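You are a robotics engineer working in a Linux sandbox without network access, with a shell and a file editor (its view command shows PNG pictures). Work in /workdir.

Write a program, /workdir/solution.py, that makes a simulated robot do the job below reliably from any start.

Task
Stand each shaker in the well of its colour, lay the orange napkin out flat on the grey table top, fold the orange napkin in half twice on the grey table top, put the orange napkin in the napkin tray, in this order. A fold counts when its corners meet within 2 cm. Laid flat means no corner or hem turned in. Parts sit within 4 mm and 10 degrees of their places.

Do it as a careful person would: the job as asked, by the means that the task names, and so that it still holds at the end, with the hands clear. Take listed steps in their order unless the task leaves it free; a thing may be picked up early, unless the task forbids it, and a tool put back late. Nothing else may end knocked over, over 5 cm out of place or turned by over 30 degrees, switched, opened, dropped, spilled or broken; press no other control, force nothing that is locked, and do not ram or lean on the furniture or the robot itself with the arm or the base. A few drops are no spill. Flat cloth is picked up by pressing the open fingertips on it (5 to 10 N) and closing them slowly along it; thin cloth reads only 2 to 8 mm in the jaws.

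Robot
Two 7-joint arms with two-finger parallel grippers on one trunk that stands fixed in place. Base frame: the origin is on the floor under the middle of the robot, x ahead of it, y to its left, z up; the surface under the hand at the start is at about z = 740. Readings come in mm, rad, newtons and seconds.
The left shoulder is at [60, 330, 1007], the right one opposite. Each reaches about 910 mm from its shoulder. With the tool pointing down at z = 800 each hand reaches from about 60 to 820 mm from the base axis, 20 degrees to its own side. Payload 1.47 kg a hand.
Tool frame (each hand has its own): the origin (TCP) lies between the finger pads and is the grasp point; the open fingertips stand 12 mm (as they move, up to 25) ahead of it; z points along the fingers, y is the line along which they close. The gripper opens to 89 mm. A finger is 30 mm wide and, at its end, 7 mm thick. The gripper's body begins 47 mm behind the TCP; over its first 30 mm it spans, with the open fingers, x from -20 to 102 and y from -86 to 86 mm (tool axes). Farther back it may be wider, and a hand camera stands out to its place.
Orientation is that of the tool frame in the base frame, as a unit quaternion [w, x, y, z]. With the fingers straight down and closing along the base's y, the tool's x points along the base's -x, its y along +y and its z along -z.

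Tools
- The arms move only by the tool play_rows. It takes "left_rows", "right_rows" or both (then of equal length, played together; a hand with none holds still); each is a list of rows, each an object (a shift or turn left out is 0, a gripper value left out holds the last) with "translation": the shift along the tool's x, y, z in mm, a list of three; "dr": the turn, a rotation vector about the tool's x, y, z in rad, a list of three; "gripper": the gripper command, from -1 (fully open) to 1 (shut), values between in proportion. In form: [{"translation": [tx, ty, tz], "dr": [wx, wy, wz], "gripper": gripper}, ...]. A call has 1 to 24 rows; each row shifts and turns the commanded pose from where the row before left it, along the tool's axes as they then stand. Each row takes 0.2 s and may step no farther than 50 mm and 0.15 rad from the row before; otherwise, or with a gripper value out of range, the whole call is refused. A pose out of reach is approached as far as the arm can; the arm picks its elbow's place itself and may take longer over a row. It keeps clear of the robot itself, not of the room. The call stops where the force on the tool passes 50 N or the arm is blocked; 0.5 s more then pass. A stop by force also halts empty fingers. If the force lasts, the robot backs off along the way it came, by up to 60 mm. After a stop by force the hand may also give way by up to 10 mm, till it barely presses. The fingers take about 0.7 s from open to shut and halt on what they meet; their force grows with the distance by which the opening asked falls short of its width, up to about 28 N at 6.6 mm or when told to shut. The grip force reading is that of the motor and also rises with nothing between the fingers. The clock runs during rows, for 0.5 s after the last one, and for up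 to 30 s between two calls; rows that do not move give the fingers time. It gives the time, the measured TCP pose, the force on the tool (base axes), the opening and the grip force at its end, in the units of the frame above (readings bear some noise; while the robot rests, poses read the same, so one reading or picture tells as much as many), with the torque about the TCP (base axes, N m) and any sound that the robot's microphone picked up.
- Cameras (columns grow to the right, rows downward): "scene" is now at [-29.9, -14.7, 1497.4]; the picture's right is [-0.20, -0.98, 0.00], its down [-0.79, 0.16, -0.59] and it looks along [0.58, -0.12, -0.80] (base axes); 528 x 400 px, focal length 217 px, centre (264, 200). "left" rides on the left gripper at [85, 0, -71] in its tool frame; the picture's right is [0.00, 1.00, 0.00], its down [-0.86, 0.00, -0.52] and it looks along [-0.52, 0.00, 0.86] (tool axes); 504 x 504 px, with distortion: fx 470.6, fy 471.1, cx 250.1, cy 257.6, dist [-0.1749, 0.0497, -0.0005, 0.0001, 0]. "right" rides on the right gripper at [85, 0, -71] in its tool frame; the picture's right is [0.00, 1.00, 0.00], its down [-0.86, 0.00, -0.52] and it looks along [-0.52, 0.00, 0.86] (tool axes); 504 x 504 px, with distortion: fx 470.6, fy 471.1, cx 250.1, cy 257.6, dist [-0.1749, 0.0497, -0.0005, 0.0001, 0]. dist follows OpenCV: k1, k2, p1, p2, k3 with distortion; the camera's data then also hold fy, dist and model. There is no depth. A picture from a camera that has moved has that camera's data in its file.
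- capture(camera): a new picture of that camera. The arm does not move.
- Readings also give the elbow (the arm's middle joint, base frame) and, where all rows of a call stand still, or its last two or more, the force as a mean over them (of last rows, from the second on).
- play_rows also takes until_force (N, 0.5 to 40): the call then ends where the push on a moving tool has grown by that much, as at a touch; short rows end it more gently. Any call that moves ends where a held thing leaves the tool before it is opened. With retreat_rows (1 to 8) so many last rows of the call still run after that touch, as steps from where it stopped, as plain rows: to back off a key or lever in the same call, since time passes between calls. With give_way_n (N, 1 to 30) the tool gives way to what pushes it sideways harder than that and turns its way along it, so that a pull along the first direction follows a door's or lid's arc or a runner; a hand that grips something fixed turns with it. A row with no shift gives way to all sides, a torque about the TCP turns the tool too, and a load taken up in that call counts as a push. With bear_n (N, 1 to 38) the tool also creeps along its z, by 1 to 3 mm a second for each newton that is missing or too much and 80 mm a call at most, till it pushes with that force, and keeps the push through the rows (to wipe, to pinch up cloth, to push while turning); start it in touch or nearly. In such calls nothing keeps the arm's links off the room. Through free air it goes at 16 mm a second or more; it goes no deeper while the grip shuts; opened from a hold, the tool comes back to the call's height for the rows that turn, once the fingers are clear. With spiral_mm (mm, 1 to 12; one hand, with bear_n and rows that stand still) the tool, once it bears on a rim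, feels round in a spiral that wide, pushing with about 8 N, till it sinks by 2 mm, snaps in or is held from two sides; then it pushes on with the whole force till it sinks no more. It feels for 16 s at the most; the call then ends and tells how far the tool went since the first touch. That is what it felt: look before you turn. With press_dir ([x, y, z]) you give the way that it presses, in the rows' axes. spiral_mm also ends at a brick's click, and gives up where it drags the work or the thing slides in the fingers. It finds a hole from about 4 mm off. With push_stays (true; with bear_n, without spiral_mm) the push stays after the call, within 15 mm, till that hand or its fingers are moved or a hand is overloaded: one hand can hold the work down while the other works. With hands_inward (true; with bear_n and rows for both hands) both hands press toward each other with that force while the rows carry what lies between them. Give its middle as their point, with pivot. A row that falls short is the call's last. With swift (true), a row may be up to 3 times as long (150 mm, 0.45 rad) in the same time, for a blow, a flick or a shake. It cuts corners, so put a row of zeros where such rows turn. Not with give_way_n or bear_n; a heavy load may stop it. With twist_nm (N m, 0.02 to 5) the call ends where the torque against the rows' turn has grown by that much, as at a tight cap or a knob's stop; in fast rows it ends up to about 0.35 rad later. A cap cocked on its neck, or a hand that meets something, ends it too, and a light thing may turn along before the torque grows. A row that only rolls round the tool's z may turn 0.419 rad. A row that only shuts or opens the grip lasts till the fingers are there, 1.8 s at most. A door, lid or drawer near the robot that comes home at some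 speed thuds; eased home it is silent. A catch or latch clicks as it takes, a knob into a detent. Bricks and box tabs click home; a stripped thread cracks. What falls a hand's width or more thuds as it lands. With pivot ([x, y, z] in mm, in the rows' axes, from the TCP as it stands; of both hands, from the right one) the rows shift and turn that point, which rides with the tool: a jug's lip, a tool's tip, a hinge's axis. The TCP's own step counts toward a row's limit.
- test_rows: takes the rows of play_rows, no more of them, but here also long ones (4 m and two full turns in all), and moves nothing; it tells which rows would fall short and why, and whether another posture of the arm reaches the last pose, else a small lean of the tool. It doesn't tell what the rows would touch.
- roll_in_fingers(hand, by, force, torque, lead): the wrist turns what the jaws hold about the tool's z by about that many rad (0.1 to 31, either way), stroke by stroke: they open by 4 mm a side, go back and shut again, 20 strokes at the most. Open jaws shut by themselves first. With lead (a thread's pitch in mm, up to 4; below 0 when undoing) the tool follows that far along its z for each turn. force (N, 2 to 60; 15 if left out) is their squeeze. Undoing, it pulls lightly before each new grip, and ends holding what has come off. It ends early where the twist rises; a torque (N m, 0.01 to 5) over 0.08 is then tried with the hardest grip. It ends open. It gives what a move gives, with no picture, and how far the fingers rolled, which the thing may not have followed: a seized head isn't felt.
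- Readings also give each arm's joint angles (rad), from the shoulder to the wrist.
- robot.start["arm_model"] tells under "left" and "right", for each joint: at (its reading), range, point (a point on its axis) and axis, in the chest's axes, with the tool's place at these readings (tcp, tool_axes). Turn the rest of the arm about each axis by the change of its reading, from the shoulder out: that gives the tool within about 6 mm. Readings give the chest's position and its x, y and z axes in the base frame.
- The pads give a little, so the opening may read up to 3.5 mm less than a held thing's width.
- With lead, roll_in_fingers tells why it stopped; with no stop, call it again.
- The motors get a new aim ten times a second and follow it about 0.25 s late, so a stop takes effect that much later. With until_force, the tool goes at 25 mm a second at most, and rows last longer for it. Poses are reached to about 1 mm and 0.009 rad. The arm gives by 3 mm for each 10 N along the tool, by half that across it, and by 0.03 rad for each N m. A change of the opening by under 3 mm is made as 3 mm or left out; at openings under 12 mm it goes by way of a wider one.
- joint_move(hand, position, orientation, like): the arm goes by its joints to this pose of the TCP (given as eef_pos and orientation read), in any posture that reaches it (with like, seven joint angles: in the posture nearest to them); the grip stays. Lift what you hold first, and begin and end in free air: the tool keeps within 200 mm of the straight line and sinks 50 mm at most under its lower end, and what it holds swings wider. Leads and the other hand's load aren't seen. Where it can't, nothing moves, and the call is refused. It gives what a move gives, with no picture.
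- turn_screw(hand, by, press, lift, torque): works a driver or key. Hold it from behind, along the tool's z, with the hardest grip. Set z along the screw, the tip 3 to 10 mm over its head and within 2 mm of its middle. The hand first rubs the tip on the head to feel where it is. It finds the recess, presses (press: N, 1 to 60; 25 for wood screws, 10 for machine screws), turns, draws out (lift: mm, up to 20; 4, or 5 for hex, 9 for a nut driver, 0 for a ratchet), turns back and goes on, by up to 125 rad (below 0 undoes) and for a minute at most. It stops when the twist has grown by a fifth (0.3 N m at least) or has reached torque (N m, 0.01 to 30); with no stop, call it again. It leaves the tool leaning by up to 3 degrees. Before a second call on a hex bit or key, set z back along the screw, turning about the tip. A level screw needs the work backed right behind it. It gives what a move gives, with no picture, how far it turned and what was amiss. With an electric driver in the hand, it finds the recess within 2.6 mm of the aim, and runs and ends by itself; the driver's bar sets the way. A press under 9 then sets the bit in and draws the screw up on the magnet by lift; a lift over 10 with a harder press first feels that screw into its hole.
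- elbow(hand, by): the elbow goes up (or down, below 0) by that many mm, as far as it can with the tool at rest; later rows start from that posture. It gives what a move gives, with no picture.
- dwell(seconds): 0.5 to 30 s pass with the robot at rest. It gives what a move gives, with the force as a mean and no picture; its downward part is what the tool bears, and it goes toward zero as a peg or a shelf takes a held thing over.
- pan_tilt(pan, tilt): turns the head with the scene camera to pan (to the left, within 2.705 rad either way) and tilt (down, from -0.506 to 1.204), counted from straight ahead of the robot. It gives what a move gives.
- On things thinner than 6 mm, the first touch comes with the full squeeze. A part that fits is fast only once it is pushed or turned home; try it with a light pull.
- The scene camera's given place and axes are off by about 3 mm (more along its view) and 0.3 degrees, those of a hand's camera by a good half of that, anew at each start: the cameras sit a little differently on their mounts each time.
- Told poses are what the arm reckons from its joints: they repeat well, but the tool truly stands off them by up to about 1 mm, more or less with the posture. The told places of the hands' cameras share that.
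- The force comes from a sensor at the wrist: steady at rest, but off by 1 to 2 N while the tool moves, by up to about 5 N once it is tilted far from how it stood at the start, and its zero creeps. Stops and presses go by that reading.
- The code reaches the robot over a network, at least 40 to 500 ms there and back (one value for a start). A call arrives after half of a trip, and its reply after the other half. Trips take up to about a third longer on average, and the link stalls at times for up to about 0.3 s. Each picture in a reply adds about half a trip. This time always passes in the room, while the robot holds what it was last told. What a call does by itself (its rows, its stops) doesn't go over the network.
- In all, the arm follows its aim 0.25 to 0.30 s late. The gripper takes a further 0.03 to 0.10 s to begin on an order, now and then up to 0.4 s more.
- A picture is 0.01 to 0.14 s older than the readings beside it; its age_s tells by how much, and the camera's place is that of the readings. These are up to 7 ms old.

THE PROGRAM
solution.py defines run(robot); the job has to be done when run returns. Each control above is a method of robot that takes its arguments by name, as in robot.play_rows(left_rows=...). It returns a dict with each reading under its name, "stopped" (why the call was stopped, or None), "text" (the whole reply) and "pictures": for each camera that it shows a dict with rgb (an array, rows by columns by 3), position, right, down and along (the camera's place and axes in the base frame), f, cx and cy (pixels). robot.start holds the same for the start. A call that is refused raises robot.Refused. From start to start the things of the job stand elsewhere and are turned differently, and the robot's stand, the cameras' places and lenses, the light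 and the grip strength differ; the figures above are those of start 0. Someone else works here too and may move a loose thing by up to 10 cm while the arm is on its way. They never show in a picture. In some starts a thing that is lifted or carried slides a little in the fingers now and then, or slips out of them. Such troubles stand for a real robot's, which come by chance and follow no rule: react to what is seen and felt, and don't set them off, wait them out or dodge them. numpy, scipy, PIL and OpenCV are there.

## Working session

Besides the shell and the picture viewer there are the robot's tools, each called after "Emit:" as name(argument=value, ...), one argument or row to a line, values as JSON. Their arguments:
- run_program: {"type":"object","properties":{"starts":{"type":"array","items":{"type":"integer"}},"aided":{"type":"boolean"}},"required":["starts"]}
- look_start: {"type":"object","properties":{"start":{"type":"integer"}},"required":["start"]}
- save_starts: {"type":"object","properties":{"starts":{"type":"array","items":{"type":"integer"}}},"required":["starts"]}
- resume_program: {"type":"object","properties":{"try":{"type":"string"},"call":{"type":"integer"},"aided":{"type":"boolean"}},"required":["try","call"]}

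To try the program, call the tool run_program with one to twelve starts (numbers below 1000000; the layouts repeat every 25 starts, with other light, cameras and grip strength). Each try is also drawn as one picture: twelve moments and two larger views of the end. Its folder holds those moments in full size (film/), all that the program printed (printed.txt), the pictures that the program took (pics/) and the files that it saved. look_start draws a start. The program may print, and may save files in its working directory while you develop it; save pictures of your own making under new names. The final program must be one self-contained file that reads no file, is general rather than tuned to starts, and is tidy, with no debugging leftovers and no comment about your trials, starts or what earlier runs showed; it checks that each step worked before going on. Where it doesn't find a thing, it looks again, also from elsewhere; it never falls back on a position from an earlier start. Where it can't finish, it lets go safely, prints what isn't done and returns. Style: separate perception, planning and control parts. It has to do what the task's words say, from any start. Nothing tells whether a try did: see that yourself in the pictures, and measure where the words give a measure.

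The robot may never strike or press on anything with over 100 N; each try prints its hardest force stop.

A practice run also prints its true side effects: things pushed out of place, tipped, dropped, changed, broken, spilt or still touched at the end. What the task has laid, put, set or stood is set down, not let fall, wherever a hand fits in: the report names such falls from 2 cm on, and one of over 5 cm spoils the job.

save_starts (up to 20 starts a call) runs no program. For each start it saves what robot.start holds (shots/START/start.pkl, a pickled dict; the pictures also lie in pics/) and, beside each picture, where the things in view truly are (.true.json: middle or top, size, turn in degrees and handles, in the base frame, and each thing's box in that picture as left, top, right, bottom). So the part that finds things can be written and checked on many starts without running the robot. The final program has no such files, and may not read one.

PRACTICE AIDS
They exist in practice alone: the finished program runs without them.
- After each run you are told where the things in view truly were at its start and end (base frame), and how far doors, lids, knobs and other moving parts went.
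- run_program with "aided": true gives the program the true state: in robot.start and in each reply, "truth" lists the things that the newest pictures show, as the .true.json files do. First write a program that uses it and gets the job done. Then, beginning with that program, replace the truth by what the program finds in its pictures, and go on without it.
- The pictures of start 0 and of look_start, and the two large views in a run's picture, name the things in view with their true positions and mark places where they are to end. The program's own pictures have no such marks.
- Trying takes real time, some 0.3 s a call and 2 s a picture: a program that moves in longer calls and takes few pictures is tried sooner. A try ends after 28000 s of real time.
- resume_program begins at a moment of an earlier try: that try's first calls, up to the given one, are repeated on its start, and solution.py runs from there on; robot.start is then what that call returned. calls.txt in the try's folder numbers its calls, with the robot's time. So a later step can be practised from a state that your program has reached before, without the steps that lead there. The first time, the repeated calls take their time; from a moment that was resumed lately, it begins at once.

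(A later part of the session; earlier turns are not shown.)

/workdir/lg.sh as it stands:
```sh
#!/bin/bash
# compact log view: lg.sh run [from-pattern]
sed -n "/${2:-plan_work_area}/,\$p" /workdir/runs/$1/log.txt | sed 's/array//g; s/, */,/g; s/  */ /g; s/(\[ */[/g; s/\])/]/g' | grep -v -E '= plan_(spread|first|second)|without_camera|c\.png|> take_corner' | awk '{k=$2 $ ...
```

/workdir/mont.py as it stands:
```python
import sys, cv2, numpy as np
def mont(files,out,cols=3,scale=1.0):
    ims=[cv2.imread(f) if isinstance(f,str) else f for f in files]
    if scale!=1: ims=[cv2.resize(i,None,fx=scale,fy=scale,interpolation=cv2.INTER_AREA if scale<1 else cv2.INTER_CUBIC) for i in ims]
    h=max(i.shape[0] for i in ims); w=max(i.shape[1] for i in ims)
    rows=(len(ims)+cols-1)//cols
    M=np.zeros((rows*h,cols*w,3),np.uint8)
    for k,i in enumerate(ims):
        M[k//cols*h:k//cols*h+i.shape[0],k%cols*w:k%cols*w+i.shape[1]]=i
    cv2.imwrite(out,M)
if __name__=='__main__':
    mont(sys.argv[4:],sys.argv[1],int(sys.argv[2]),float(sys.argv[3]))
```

```bash
cd /workdir; head -3 runs/025_start1/log.txt | cut -c1-200; for s in 1 3; do echo "=== $s"; ./lg.sh 025_start$s stand_shakers | grep -v -E "carry|> bring"; done
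```

```text
   0.0 /workdir/runs/025_start1 ['.link', 'solution.py', 'printed.txt', 'pics']
   7.4 > stand_shakers call 2 []
   7.4 > survey call 2 [0]
=== 1
 7.4 > stand_shakers call 2 []
 7.4 > survey call 2 [0]
 55.8 STOPPED stopped in row 6 (right hand): the held thing left the tool; the commanded pose is now the measured one
 61.8 Trying again: the red shaker has left the fingers
 64.2 > survey call 40 [0]
 109.3 STOPPED stopped in row 5 (right hand): the held thing left the tool; the commanded pose is now the measured one
 109.3 Trying again: the red shaker has left the fingers
 109.3 > survey call 72 [1]
 174.0 > survey call 117 [1]
 189.7 not all shakers are home
 189.7 = plan_work_area Slab(centre=[378.,-84.],yaw=0.0,size=(273.0,273.0),top=740.0)
 189.7 > spread_napkin call 131 []
 196.4 n0196.png area 0.471 len [276.4 234.3 183.8 111.6] gaps [22.1 18.8 20.2 11.5] rag 32.5
 196.4 TRUTH [[298,-302,741],[289,-447,743],[497,-477,749],[439,-286,741]] 0.47 793.0 sides [145,210,200,142] diag 265 220
 196.4 > hang_and_lay call 133 []
 210.2 rub ('l',(40.0,0.0),[301.1,-326.5,766.2],2.0,[-0.2,-0.9,8.3])
 222.3 rub ('r',(40.0,0.0),[292.3,-417.4,766.7],0.9,[0. ,0.4,9.6])
 227.3 rub ('r',(0.0,40.0),[291. ,-417.3,766.2],40.3,[-0.4,0.3,6. ])
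 237.7 rub ('r',(48.0,0.0),[305.4,-412.1,766.9],9.9,[0.3,0.9,7.5])
 244.6 = pull_taut 181.8322151001587
 252.2 Trying again: the right hand has fallen short with the napkin: None
 252.2 > let_go call 156 []
 258.6 n0258.png area 0.433 cut len [220.6 162.7 271.5 99.1] gaps [9.2 1. 1.4 4.6] rag 13.6
 258.6 TRUTH [[295,50,748],[256,-198,742],[470,-216,741],[546,-30,741]] 0.81 767.0 sides [251,215,201,264] diag 318 335
 260.9 n0260.png area 0.811 len [245.6 227.9 263.9 253.5] gaps [15.1 4.6 1.9 9.3] rag 17.9
 260.9 > hang_and_lay call 163 []
 272.2 rub ('r',(48.0,0.0),[495.6,-52. ,765.7],2.3,[0.5,-0.4,9.8])
 283.9 rub ('l',(48.0,0.0),[339.3,13.5,766.2],2.3,[-0.6,0.7,7.8])
 290.5 = pull_taut 183.6006133823605
 304.7 rub ('l',(0.0,56.0),[484.8,25.5,762.9],56.3,[-0.9,-1.4,6.9]) ('r',(0.0,56.0),[483.2,-198.1,763.1],55.7,[-0.3,2.2,5.9])
 308.9 n0308.png area 0.954 len [277.8 266.8 250.9 269.4] gaps [5.5 3.9 3.9 7.5] rag 9.6
 308.9 TRUTH [[504,49,741],[247,47,742],[229,-221,741],[502,-215,741]] 0.95 750.0 sides [257,269,273,264] diag 385 366
 308.9 > hang_and_lay call 185 []
 322.0 rub ('l',(48.0,0.0),[286.4,4.5,766. ],2.0,[-1.2,1.3,8.6])
 332.8 rub ('r',(48.0,0.0),[271.4,-174.1,765.9],1.2,[-1.4,-2.5,12.2])
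 336.6 rub ('r',(0.0,48.0),[254.7,-193.1,764.5],48.1,[0.3,0.3,3.3])
 345.6 rub ('r',(56.0,0.0),[281.1,-173.2,766.2],2.0,[0.4,0.3,3.9])
 353.2 = pull_taut 187.82954557049504
 368.1 rub ('l',(0.0,64.0),[269.8,34.7,761. ],64.4,[0.2,-0.4,4.2]) ('r',(0.0,64.0),[268.1,-202.7,761.5],63.5,[0.6,-0.9,6.2])
 372.4 n0372.png area 0.975 len [264.4 270. 267.6 273.4] gaps [4.9 3.4 4.3 4.3] rag 5.7
 372.4 TRUTH [[517,39,741],[244,57,745],[232,-216,741],[491,-229,741]] 0.97 751.0 sides [274,273,259,269] diag 382 378
 375.2 n0375.png area 0.974 len [264.1 270.2 267.8 272.8] gaps [4.6 3.8 3.9 4.1] rag 5.8
 379.1 n0379.png area 0.974 len [264.4 269.7 267.3 273.7] gaps [4.8 3.5 4.2 3.9] rag 5.8
 379.1 > make_fold call 219 []
 398.1 rub ('l',(44.0,0.0),[372.4,34.2,766.5],6.4,[0.7,-0.4,7.7]) ('r',(44.0,0.0),[358.9,-201.2,765.8],2.0,[-2. ,-0.2,9.9])
 398.1 TRUTH rubbed [[498,43,741],[265,57,745],[247,-214,741],[473,-228,741]] 0.85 756.0 sides [233,272,226,272] diag 359 353
 413.9 n0413.png area 0.479 len [137.5 271.3 124.5 269.3] gaps [6.1 2. 3.2 1.4] rag 4.6
 413.9 TRUTH [[319,55,742],[351,54,746],[318,-215,743],[318,-217,741]] 0.49 768.0 sides [32,271,3,272] diag 270 273
 417.8 n0417.png area 0.480 len [137.9 272.7 124.4 268.5] gaps [5.6 2.5 2. 1.6] rag 4.4
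 417.8 > make_fold call 233 []
 432.9 rub ('r',(46.0,0.0),[385.3,-71.2,766.8],5.2,[0.4,-1.9,7.9])
 432.9 TRUTH rubbed [[326,47,741],[353,44,746],[315,-189,743],[314,-192,741]] 0.42 770.0 sides [28,236,4,239] diag 236 239
 438.0 TRUTH carried [[195,-344,746],[202,-320,765],[238,-383,753],[237,-378,744]] 0.11 890.0 sides [31,74,10,54] diag 58 71
 442.8 TRUTH carried [[310,-358,751],[320,-336,752],[328,-394,741],[315,-383,741]] 0.26 773.0 sides [24,60,17,27] diag 41 49
 449.6 n0449.png area 0.265 len [138.6 128.7 139.8 160.2] gaps [13.1 1.7 4.7 21.8] rag 16.7
 449.6 TRUTH [[310,-358,751],[320,-336,752],[328,-394,741],[315,-383,741]] 0.27 773.0 sides [24,60,17,27] diag 41 49
 449.6 > put_in_tray call 246 []
 459.4 rub ('r',(30.0,0.0),[437.6,-331.4,767.4],4.9,[1.4,-1.1,7. ])
 459.4 TRUTH rubbed [[308,-359,751],[319,-337,752],[326,-394,741],[313,-383,741]] 0.24 768.0 sides [25,58,17,26] diag 41 48
 463.9 TRUTH carried [[518,-383,756],[529,-365,757],[531,-414,746],[524,-407,746]] 0.24 768.0 sides [21,50,10,27] diag 35 44
 470.6 n0470.png area 0.285 len [142.5 134.3 145.9 167.6] gaps [11.4 2.9 2.8 27.7] rag 19.1
 470.6 TRUTH [[510,-380,755],[520,-363,757],[523,-412,746],[516,-406,746]] 0.28 769.0 sides [20,50,9,28] diag 36 45
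 472.9 done
=== 3
 7.6 > stand_shakers call 2 []
 7.6 > survey call 2 [0]
 80.7 Trying again: the yellow well is not where it was
 83.3 > survey call 41 [0]
 189.2 > survey call 109 [1]
 206.2 = plan_work_area Slab(centre=[402.,-100.],yaw=0.0,size=(273.0,273.0),top=740.0)
 206.2 > spread_napkin call 123 []
 213.0 n0213.png area 0.381 len [220.6 178.8 237.3 68.9] gaps [ 7.4 24.7 18. 4.4] rag 41.8
 213.0 TRUTH [[270,-247,741],[290,-402,743],[429,-437,741],[431,-249,741]] 0.4 790.0 sides [156,143,188,161] diag 248 208
 213.0 > hang_and_lay call 125 []
 228.0 rub ('l',(40.0,0.0),[279.4,-271.7,765.8],1.5,[0.4,1.4,8.6])
 241.7 rub ('r',(40.0,0.0),[279.5,-368.2,765.8],2.0,[-1.9,-0.1,11.4])
 251.8 = pull_taut 225.46381681795694
 267.2 rub ('l',(0.0,48.0),[279.1,29.2,764.8],48.0,[0. ,-1.6,5.7]) ('r',(0.0,48.0),[278.6,-231.3,763.9],48.8,[0. ,2.5,4.4])
 273.0 n0273.png area 0.980 len [276.1 270.3 261.4 271.6] gaps [ 2.6 3.3 7.8 11.5] rag 9.1
 273.0 TRUTH [[268,25,741],[266,-236,741],[540,-240,741],[525,20,764]] 0.98 764.0 sides [261,274,261,258] diag 380 365
 273.0 > smooth_corner call 151 []
 286.2 rub ('l',(16.0,42.0),[524.6,14.9,765.6],42.5,[-1.1,-0.3,5.7])
 287.4 > smooth_corner call 157 []
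 300.3 rub ('r',(16.0,42.0),[286.4,22.2,765.1],41.6,[0.4,-0.4,5. ])
 304.1 n0304.png area 0.992 len [273.3 271.4 265.7 271.9] gaps [2.2 2.5 0.7 0.6] rag 7.6
 304.1 TRUTH [[260,42,741],[266,-231,741],[539,-233,741],[531,35,759]] 0.98 759.0 sides [273,273,269,272] diag 392 376
 307.8 n0307.png area 0.994 len [273.1 271.5 266.4 272.8] gaps [2.3 1.8 2. 1.3] rag 6.7
 311.8 n0311.png area 0.993 len [273.3 271.3 265.7 272.4] gaps [2.1 2.5 0.4 1.2] rag 7.6
 311.8 > make_fold call 169 []
 326.3 rub ('l',(44.0,0.0),[397.9,23.3,766. ],2.0,[-1.2,0.6,8.3]) ('r',(44.0,0.0),[397.8,-212.7,766. ],2.0,[-0.3,0.1,7.9])
 326.3 TRUTH rubbed [[279,42,741],[285,-233,741],[502,-242,741],[511,29,759]] 0.84 759.0 sides [275,217,272,233] diag 361 346
 343.0 n0343.png area 0.496 len [133.3 272.4 134.4 274.6] gaps [3.9 1.4 2.3 1.6] rag 2.9
 343.0 TRUTH [[338,30,742],[341,-222,742],[345,-246,741],[337,30,741]] 0.51 758.0 sides [252,24,276,1] diag 276 252
 347.8 n0347.png area 0.496 len [133.5 272. 134.5 274.7] gaps [3.6 2.1 2.2 1.6] rag 2.8
 347.8 > make_fold call 183 []
 358.6 rub ('r',(46.0,0.0),[408. ,-109.8,766.6],2.9,[0.2,0. ,7.9])
 358.6 TRUTH rubbed [[333,5,742],[344,-207,742],[345,-227,741],[333,5,741]] 0.42 775.0 sides [212,20,232,1] diag 232 212
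 364.0 TRUTH carried [[289,-285,772],[208,-302,770],[204,-304,754],[253,-295,756]] 0.15 903.0 sides [83,17,50,41] diag 89 48
 368.9 TRUTH carried [[370,-279,741],[352,-300,753],[335,-297,748],[343,-308,747]] 0.23 779.0 sides [30,18,14,40] diag 40 13
 376.1 n0376.png area 0.240 len [135. 107.7 147.9 148.6] gaps [ 5. 11. 0.6 13.4] rag 9.8
 376.1 TRUTH [[373,-279,741],[358,-303,751],[337,-298,745],[345,-309,745]] 0.25 771.0 sides [30,22,14,41] diag 41 16
 376.1 > put_in_tray call 196 []
 383.4 SHORT ['left hand out of reach,approached as far as the arm can: row 17 (row 17: the arm is stretched; short by 42.0 mm and 0.087 rad)']
 384.6 SHORT ['left hand out of reach,approached as far as the arm can: row 1 (row 1: the arm is stretched; short by 20.0 mm and 0.0 rad)']
 384.6 TROUBLE rokes.values()))
 ^^^^^^^^^^^^^^^^^^^^^^^^^^^^^^^^^^^^^^^^^^^^^^^^^^^
 File "solution.py",line 1135,in travel
 self.swing(hand,at_height(position,max(position[2],TRAVEL_Z + 60)),frame)
 ~~~~~~~~~~^^^^^^^^^^^^^^^^^^^^^^^^^^^^^^^^^^^^^^^^^^^^^^^^^^^^^^^^^^^^^^^^^^^
 File "solution.py",line 1121,in swing
 raise Trouble(f"the {hand} arm cannot get there: {refusal}") from refusal
<run_path>.Trouble: the left arm cannot get there: it found no way there; nothing moved
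```

```bash
cd /workdir && for s in 5 6; do echo "=== $s"; ./lg.sh 025_start$s | grep -v -E "carry"; done; python3 mont.py m0.png 9 0.55 $(ls runs/025_start{1,3,5,6}/n0*[0-9].png)
```

```text
=== 5
 148.0 = plan_work_area Slab(centre=[418.,-108.],yaw=0.0,size=(273.0,273.0),top=740.0)
 148.0 > spread_napkin call 95 []
 153.4 n0153.png area 0.382 len [214.6 162.6 229.9 101. ] gaps [ 3.9 20.3 28.7 3.3] rag 47.7
 153.4 TRUTH [[311,-257,741],[293,-422,743],[419,-439,745],[465,-257,743]] 0.4 799.0 sides [166,127,188,154] diag 212 238
 153.4 > hang_and_lay call 97 []
 168.4 rub ('l',(40.0,0.0),[307.7,-287.6,765.5],0.0,[-0.1,1.1,8.3])
 172.7 rub ('l',(0.0,40.0),[306.7,-286.8,765.3],40.4,[0. ,-0.2,4.2])
 181.8 rub ('l',(48.0,0.0),[308.9,-295.6,765.8],1.6,[-0.4,0.7,7.1])
 194.1 rub ('r',(40.0,0.0),[296.1,-409. ,765.9],2.0,[0.6,0.3,4.3])
 205.5 = pull_taut 223.15721510015868
 220.4 rub ('l',(0.0,56.0),[294.3,25.7,762.9],55.6,[0.3,-0.1,4.2]) ('r',(0.0,56.0),[293.3,-240.6,762.7],56.0,[0. ,1.3,5.8])
 224.7 n0224.png area 0.966 len [277.3 271.7 256.2 268.6] gaps [ 4.5 2.9 2.1 16.4] rag 12.7
 224.7 TRUTH [[294,6,746],[289,-247,741],[564,-241,741],[549,32,743]] 0.97 757.0 sides [253,275,273,256] diag 366 381
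 224.7 > hang_and_lay call 130 []
 237.6 rub ('l',(48.0,0.0),[511.1,-10.3,765.8],2.4,[0.9,1. ,8.6])
 248.6 rub ('r',(48.0,0.0),[525.4,-201.3,765.9],2.0,[0.9,-1. ,8.5])
 256.6 = pull_taut 198.4256133823605
 272.0 rub ('l',(0.0,56.0),[532. ,9.7,762.8],56.0,[-0.9,-1.1,5.6]) ('r',(0.0,56.0),[531.7,-227.1,763.1],56.8,[-0.6,1.2,5.6])
 276.6 n0276.png area 0.950 len [260.1 260.5 267.8 276.8] gaps [ 4.1 6.6 7.5 16.1] rag 11.9
 276.6 TRUTH [[285,-2,742],[314,-265,741],[570,-244,741],[552,21,741]] 0.96 752.0 sides [265,257,266,268] diag 374 372
 276.6 > smooth_corner call 155 []
 285.4 rub ('r',(16.0,42.0),[554.9,-219.3,765.1],42.0,[-1.5,0.9,6.1])
 286.5 > smooth_corner call 160 []
 298.6 rub ('l',(16.0,42.0),[536.3,12. ,765. ],42.0,[0. ,-1.4,5.2])
 299.6 > smooth_corner call 166 []
 312.1 rub ('r',(16.0,42.0),[295.7,0.3,764.9],42.4,[0.2,-0.1,6.2])
 316.0 n0316.png area 0.976 len [269.7 265.1 268.1 273.1] gaps [3.8 0.2 4.3 6.6] rag 7.5
 316.0 TRUTH [[284,4,741],[313,-266,741],[582,-249,741],[557,22,741]] 0.98 747.0 sides [272,270,272,274] diag 391 377
 316.0 > smooth_corner call 174 []
 324.9 rub ('r',(16.0,42.0),[301.1,-2.3,765. ],42.4,[0.9,-0.1,4.5])
 328.7 n0328.png area 0.977 len [268.2 266.1 268. 273.2] gaps [3.1 0.5 4.3 2.2] rag 6.5
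 328.7 TRUTH [[273,15,741],[303,-258,741],[572,-240,741],[548,31,741]] 0.99 747.0 sides [275,270,272,275] diag 393 379
 331.4 n0331.png area 0.977 len [268.2 265.9 267.8 273.2] gaps [2.8 0.2 4.2 2.1] rag 6.7
 335.2 n0335.png area 0.978 len [268.3 265.7 268.1 273.6] gaps [3. 0.6 4.3 2.5] rag 6.9
 335.2 > make_fold call 185 []
 354.6 rub ('l',(44.0,0.0),[410.3,6.1,766.3],6.4,[0.6,-1.3,7.4]) ('r',(44.0,0.0),[431.1,-227.3,766.3],5.6,[-1.4,0.6,8.8])
 354.6 TRUTH rubbed [[294,15,741],[326,-256,741],[553,-247,741],[531,28,741]] 0.85 756.0 sides [273,227,276,237] diag 368 350
 370.6 n0370.png area 0.475 len [111.9 273.6 143.8 279.8] gaps [9.9 0.7 3.8 4.7] rag 9.7
 370.6 TRUTH [[351,24,741],[378,-248,742],[378,-260,741],[362,14,741]] 0.47 763.0 sides [273,12,274,15] diag 285 262
 374.5 n0374.png area 0.475 len [111.8 273.3 144. 280.4] gaps [9.6 1.8 2.9 5.5] rag 9.6
 374.5 > make_fold call 199 []
 390.2 rub ('r',(46.0,0.0),[423.5,-122. ,766.3],5.2,[0.4,-1.1,7.9])
 390.2 TRUTH rubbed [[348,5,741],[378,-236,742],[383,-252,741],[363,9,741]] 0.43 774.0 sides [243,17,262,16] diag 259 245
 395.5 TRUTH carried [[242,-306,741],[220,-315,767],[285,-460,741],[306,-329,751]] 0.19 890.0 sides [35,161,133,69] diag 160 89
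 400.3 TRUTH carried [[302,-312,746],[341,-297,741],[292,-467,741],[347,-339,741]] 0.31 773.0 sides [42,177,139,53] diag 155 42
 407.1 n0407.png area 0.299 len [151.9 129. 175.7 180.9] gaps [14.2 6.1 20.7 11.5] rag 12.1
 407.1 TRUTH [[302,-312,746],[340,-294,741],[291,-467,741],[346,-338,741]] 0.31 774.0 sides [42,180,140,51] diag 155 44
 407.1 > put_in_tray call 212 []
 410.3 TROUBLE Traceback (most recent call last):
 File "solution.py",line 1730,in run
 do_napkin(arms,world)
 ~~~~~~~~~^^^^^^^^^^^^^
 File "solution.py",line 1622,in do_napkin
 put_in_tray(arms,world,view_napkin(arms,world,380.0))
 ~~~~~~~~~~~^^^^^^^^^^^^^^^^^^^^^^^^^^^^^^^^^^^^^^^^^^^^^^
 File "solution.py",line 1690,in g
 r = f(*a,**k)
 File "solution.py",line 1602,in put_in_tray
 raise Trouble("the napkin has been moved")
<run_path>.Trouble: the napkin has been moved

=== 6
 241.8 = plan_work_area Slab(centre=[386.,-100.],yaw=0.0,size=(273.0,273.0),top=740.0)
 241.8 > spread_napkin call 140 []
 248.6 n0248.png area 0.414 len [248.5 165.5 170.7 144.9] gaps [21.3 28.2 20.3 8.1] rag 41.6
 248.6 TRUTH [[322,-294,741],[294,-443,743],[432,-479,741],[455,-282,741]] 0.43 792.0 sides [152,143,198,134] diag 215 228
 248.6 > hang_and_lay call 142 []
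 262.5 rub ('l',(40.0,0.0),[320.1,-321.8,766.8],1.5,[-0.1,0.8,7.5])
 273.8 rub ('r',(40.0,0.0),[295.2,-411.3,766.7],1.9,[0.4,0.1,5.4])
 282.3 = pull_taut 217.01381681795692
 297.1 rub ('l',(0.0,48.0),[268.3,28.4,764.5],48.5,[1.1,0.3,6.1]) ('r',(0.0,48.0),[272.3,-222.9,764.1],49.2,[0.6,1. ,9.5])
 302.9 n0302.png area 0.983 len [269.9 270.1 268. 275.9] gaps [24.1 2.9 1.1 10.8] rag 16.9
 302.9 TRUTH [[256,29,755],[278,-204,741],[518,-243,741],[525,28,745]] 0.98 755.0 sides [234,243,271,269] diag 378 339
 302.9 > hang_and_lay call 167 []
 316.7 rub ('l',(48.0,0.0),[481.8,-12.3,765.6],1.9,[1.9,1. ,7.4])
 327.8 rub ('r',(48.0,0.0),[482.9,-198.6,765.6],1.5,[1.1,-1.8,7.6])
 335.5 = pull_taut 192.9506133823605
 349.6 rub ('l',(0.0,56.0),[496.7,18.8,762.5],55.9,[-1.2,0. ,6.6]) ('r',(0.0,56.0),[496. ,-218.3,762.3],57.0,[-0.7,0.5,5.7])
 354.6 n0354.png area 0.971 len [266.7 272.6 260.5 275.2] gaps [9.5 5.9 1.3 7. ] rag 7.6
 354.6 TRUTH [[271,60,754],[249,-194,741],[513,-223,741],[528,47,743]] 0.96 754.0 sides [255,266,270,258] diag 373 369
 354.6 > smooth_corner call 191 []
 364.2 rub ('r',(16.0,42.0),[259.3,-189.2,765.2],42.2,[1. ,0.1,5.9])
 365.3 > smooth_corner call 196 []
 374.7 rub ('r',(16.0,42.0),[499.3,-212.9,765.1],42.5,[-1. ,-0.4,6. ])
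 375.7 > smooth_corner call 201 []
 384.5 rub ('r',(16.0,42.0),[282.8,59. ,764.9],41.4,[0.7,-1.2,6.2])
 388.1 n0388.png area 0.990 len [270.1 268.5 269.6 274.3] gaps [2.6 2.2 2.1 1.4] rag 4.1
 388.1 TRUTH [[256,79,746],[237,-195,741],[509,-217,741],[525,53,743]] 0.98 746.0 sides [275,273,270,270] diag 389 380
 390.8 n0390.png area 0.991 len [270.3 268.7 269.6 274.4] gaps [2.9 1.9 2.2 1.1] rag 3.9
 394.7 n0394.png area 0.989 len [270.2 268.7 269.2 274.2] gaps [2.7 2.1 1.9 1.2] rag 4.6
 394.7 > make_fold call 212 []
 414.6 rub ('l',(44.0,0.0),[388.8,48. ,766.7],1.9,[0.8,-0.8,8.5]) ('r',(44.0,0.0),[367. ,-186.7,766.2],4.4,[0.9,-0.2,6.9])
 414.6 TRUTH rubbed [[274,78,747],[252,-196,741],[488,-220,741],[507,53,743]] 0.86 757.0 sides [275,237,274,234] diag 367 356
 430.3 n0430.png area 0.499 len [132.1 273.9 137. 273.4] gaps [2. 2.7 2.3 0.5] rag 3.4
 430.3 TRUTH [[320,37,749],[322,-237,742],[321,-237,741],[326,35,741]] 0.51 749.0 sides [274,1,272,10] diag 274 272
 434.2 n0434.png area 0.499 len [132.3 273.5 136.6 274.1] gaps [2.2 2.5 2.5 0.5] rag 3.5
 434.2 > make_fold call 226 []
 450.2 rub ('r',(46.0,0.0),[385.6,-106.3,766.3],5.5,[-0.4,0.7,7.7])
 450.2 TRUTH rubbed [[321,18,750],[325,-225,742],[323,-225,741],[326,17,741]] 0.44 763.0 sides [243,2,242,10] diag 243 242
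 457.2 TRUTH carried [[259,-308,755],[216,-312,751],[217,-310,745],[238,-314,745]] 0.09 888.0 sides [43,6,21,24] diag 43 23
 462.0 TRUTH carried [[324,-298,741],[315,-304,742],[313,-302,741],[314,-309,741]] 0.25 761.0 sides [11,3,7,15] diag 12 5
 468.8 n0468.png area 0.264 len [141.3 140. 140.8 135.8] gaps [3.3 1.3 3.7 1.6] rag 2.5
 468.8 TRUTH [[324,-298,741],[316,-304,742],[313,-302,741],[314,-309,741]] 0.26 756.0 sides [10,4,7,15] diag 12 5
 468.8 > put_in_tray call 239 []
 478.9 rub ('r',(30.0,0.0),[433.9,-366.8,767.3],5.2,[1.3,-0.9,7.5])
 478.9 TRUTH rubbed [[324,-298,741],[316,-304,742],[313,-303,741],[314,-309,741]] 0.24 766.0 sides [10,3,6,15] diag 12 5
 483.5 TRUTH carried [[526,-300,746],[521,-306,748],[519,-303,746],[519,-309,746]] 0.25 768.0 sides [8,4,6,11] diag 8 4
 490.4 n0490.png area 0.280 len [144.4 145.6 145. 138.9] gaps [2.9 1. 5.1 0.8] rag 3.3
 490.4 TRUTH [[526,-300,746],[521,-306,748],[519,-303,746],[519,-309,746]] 0.27 761.0 sides [8,4,6,11] diag 8 4
 492.5 done
```

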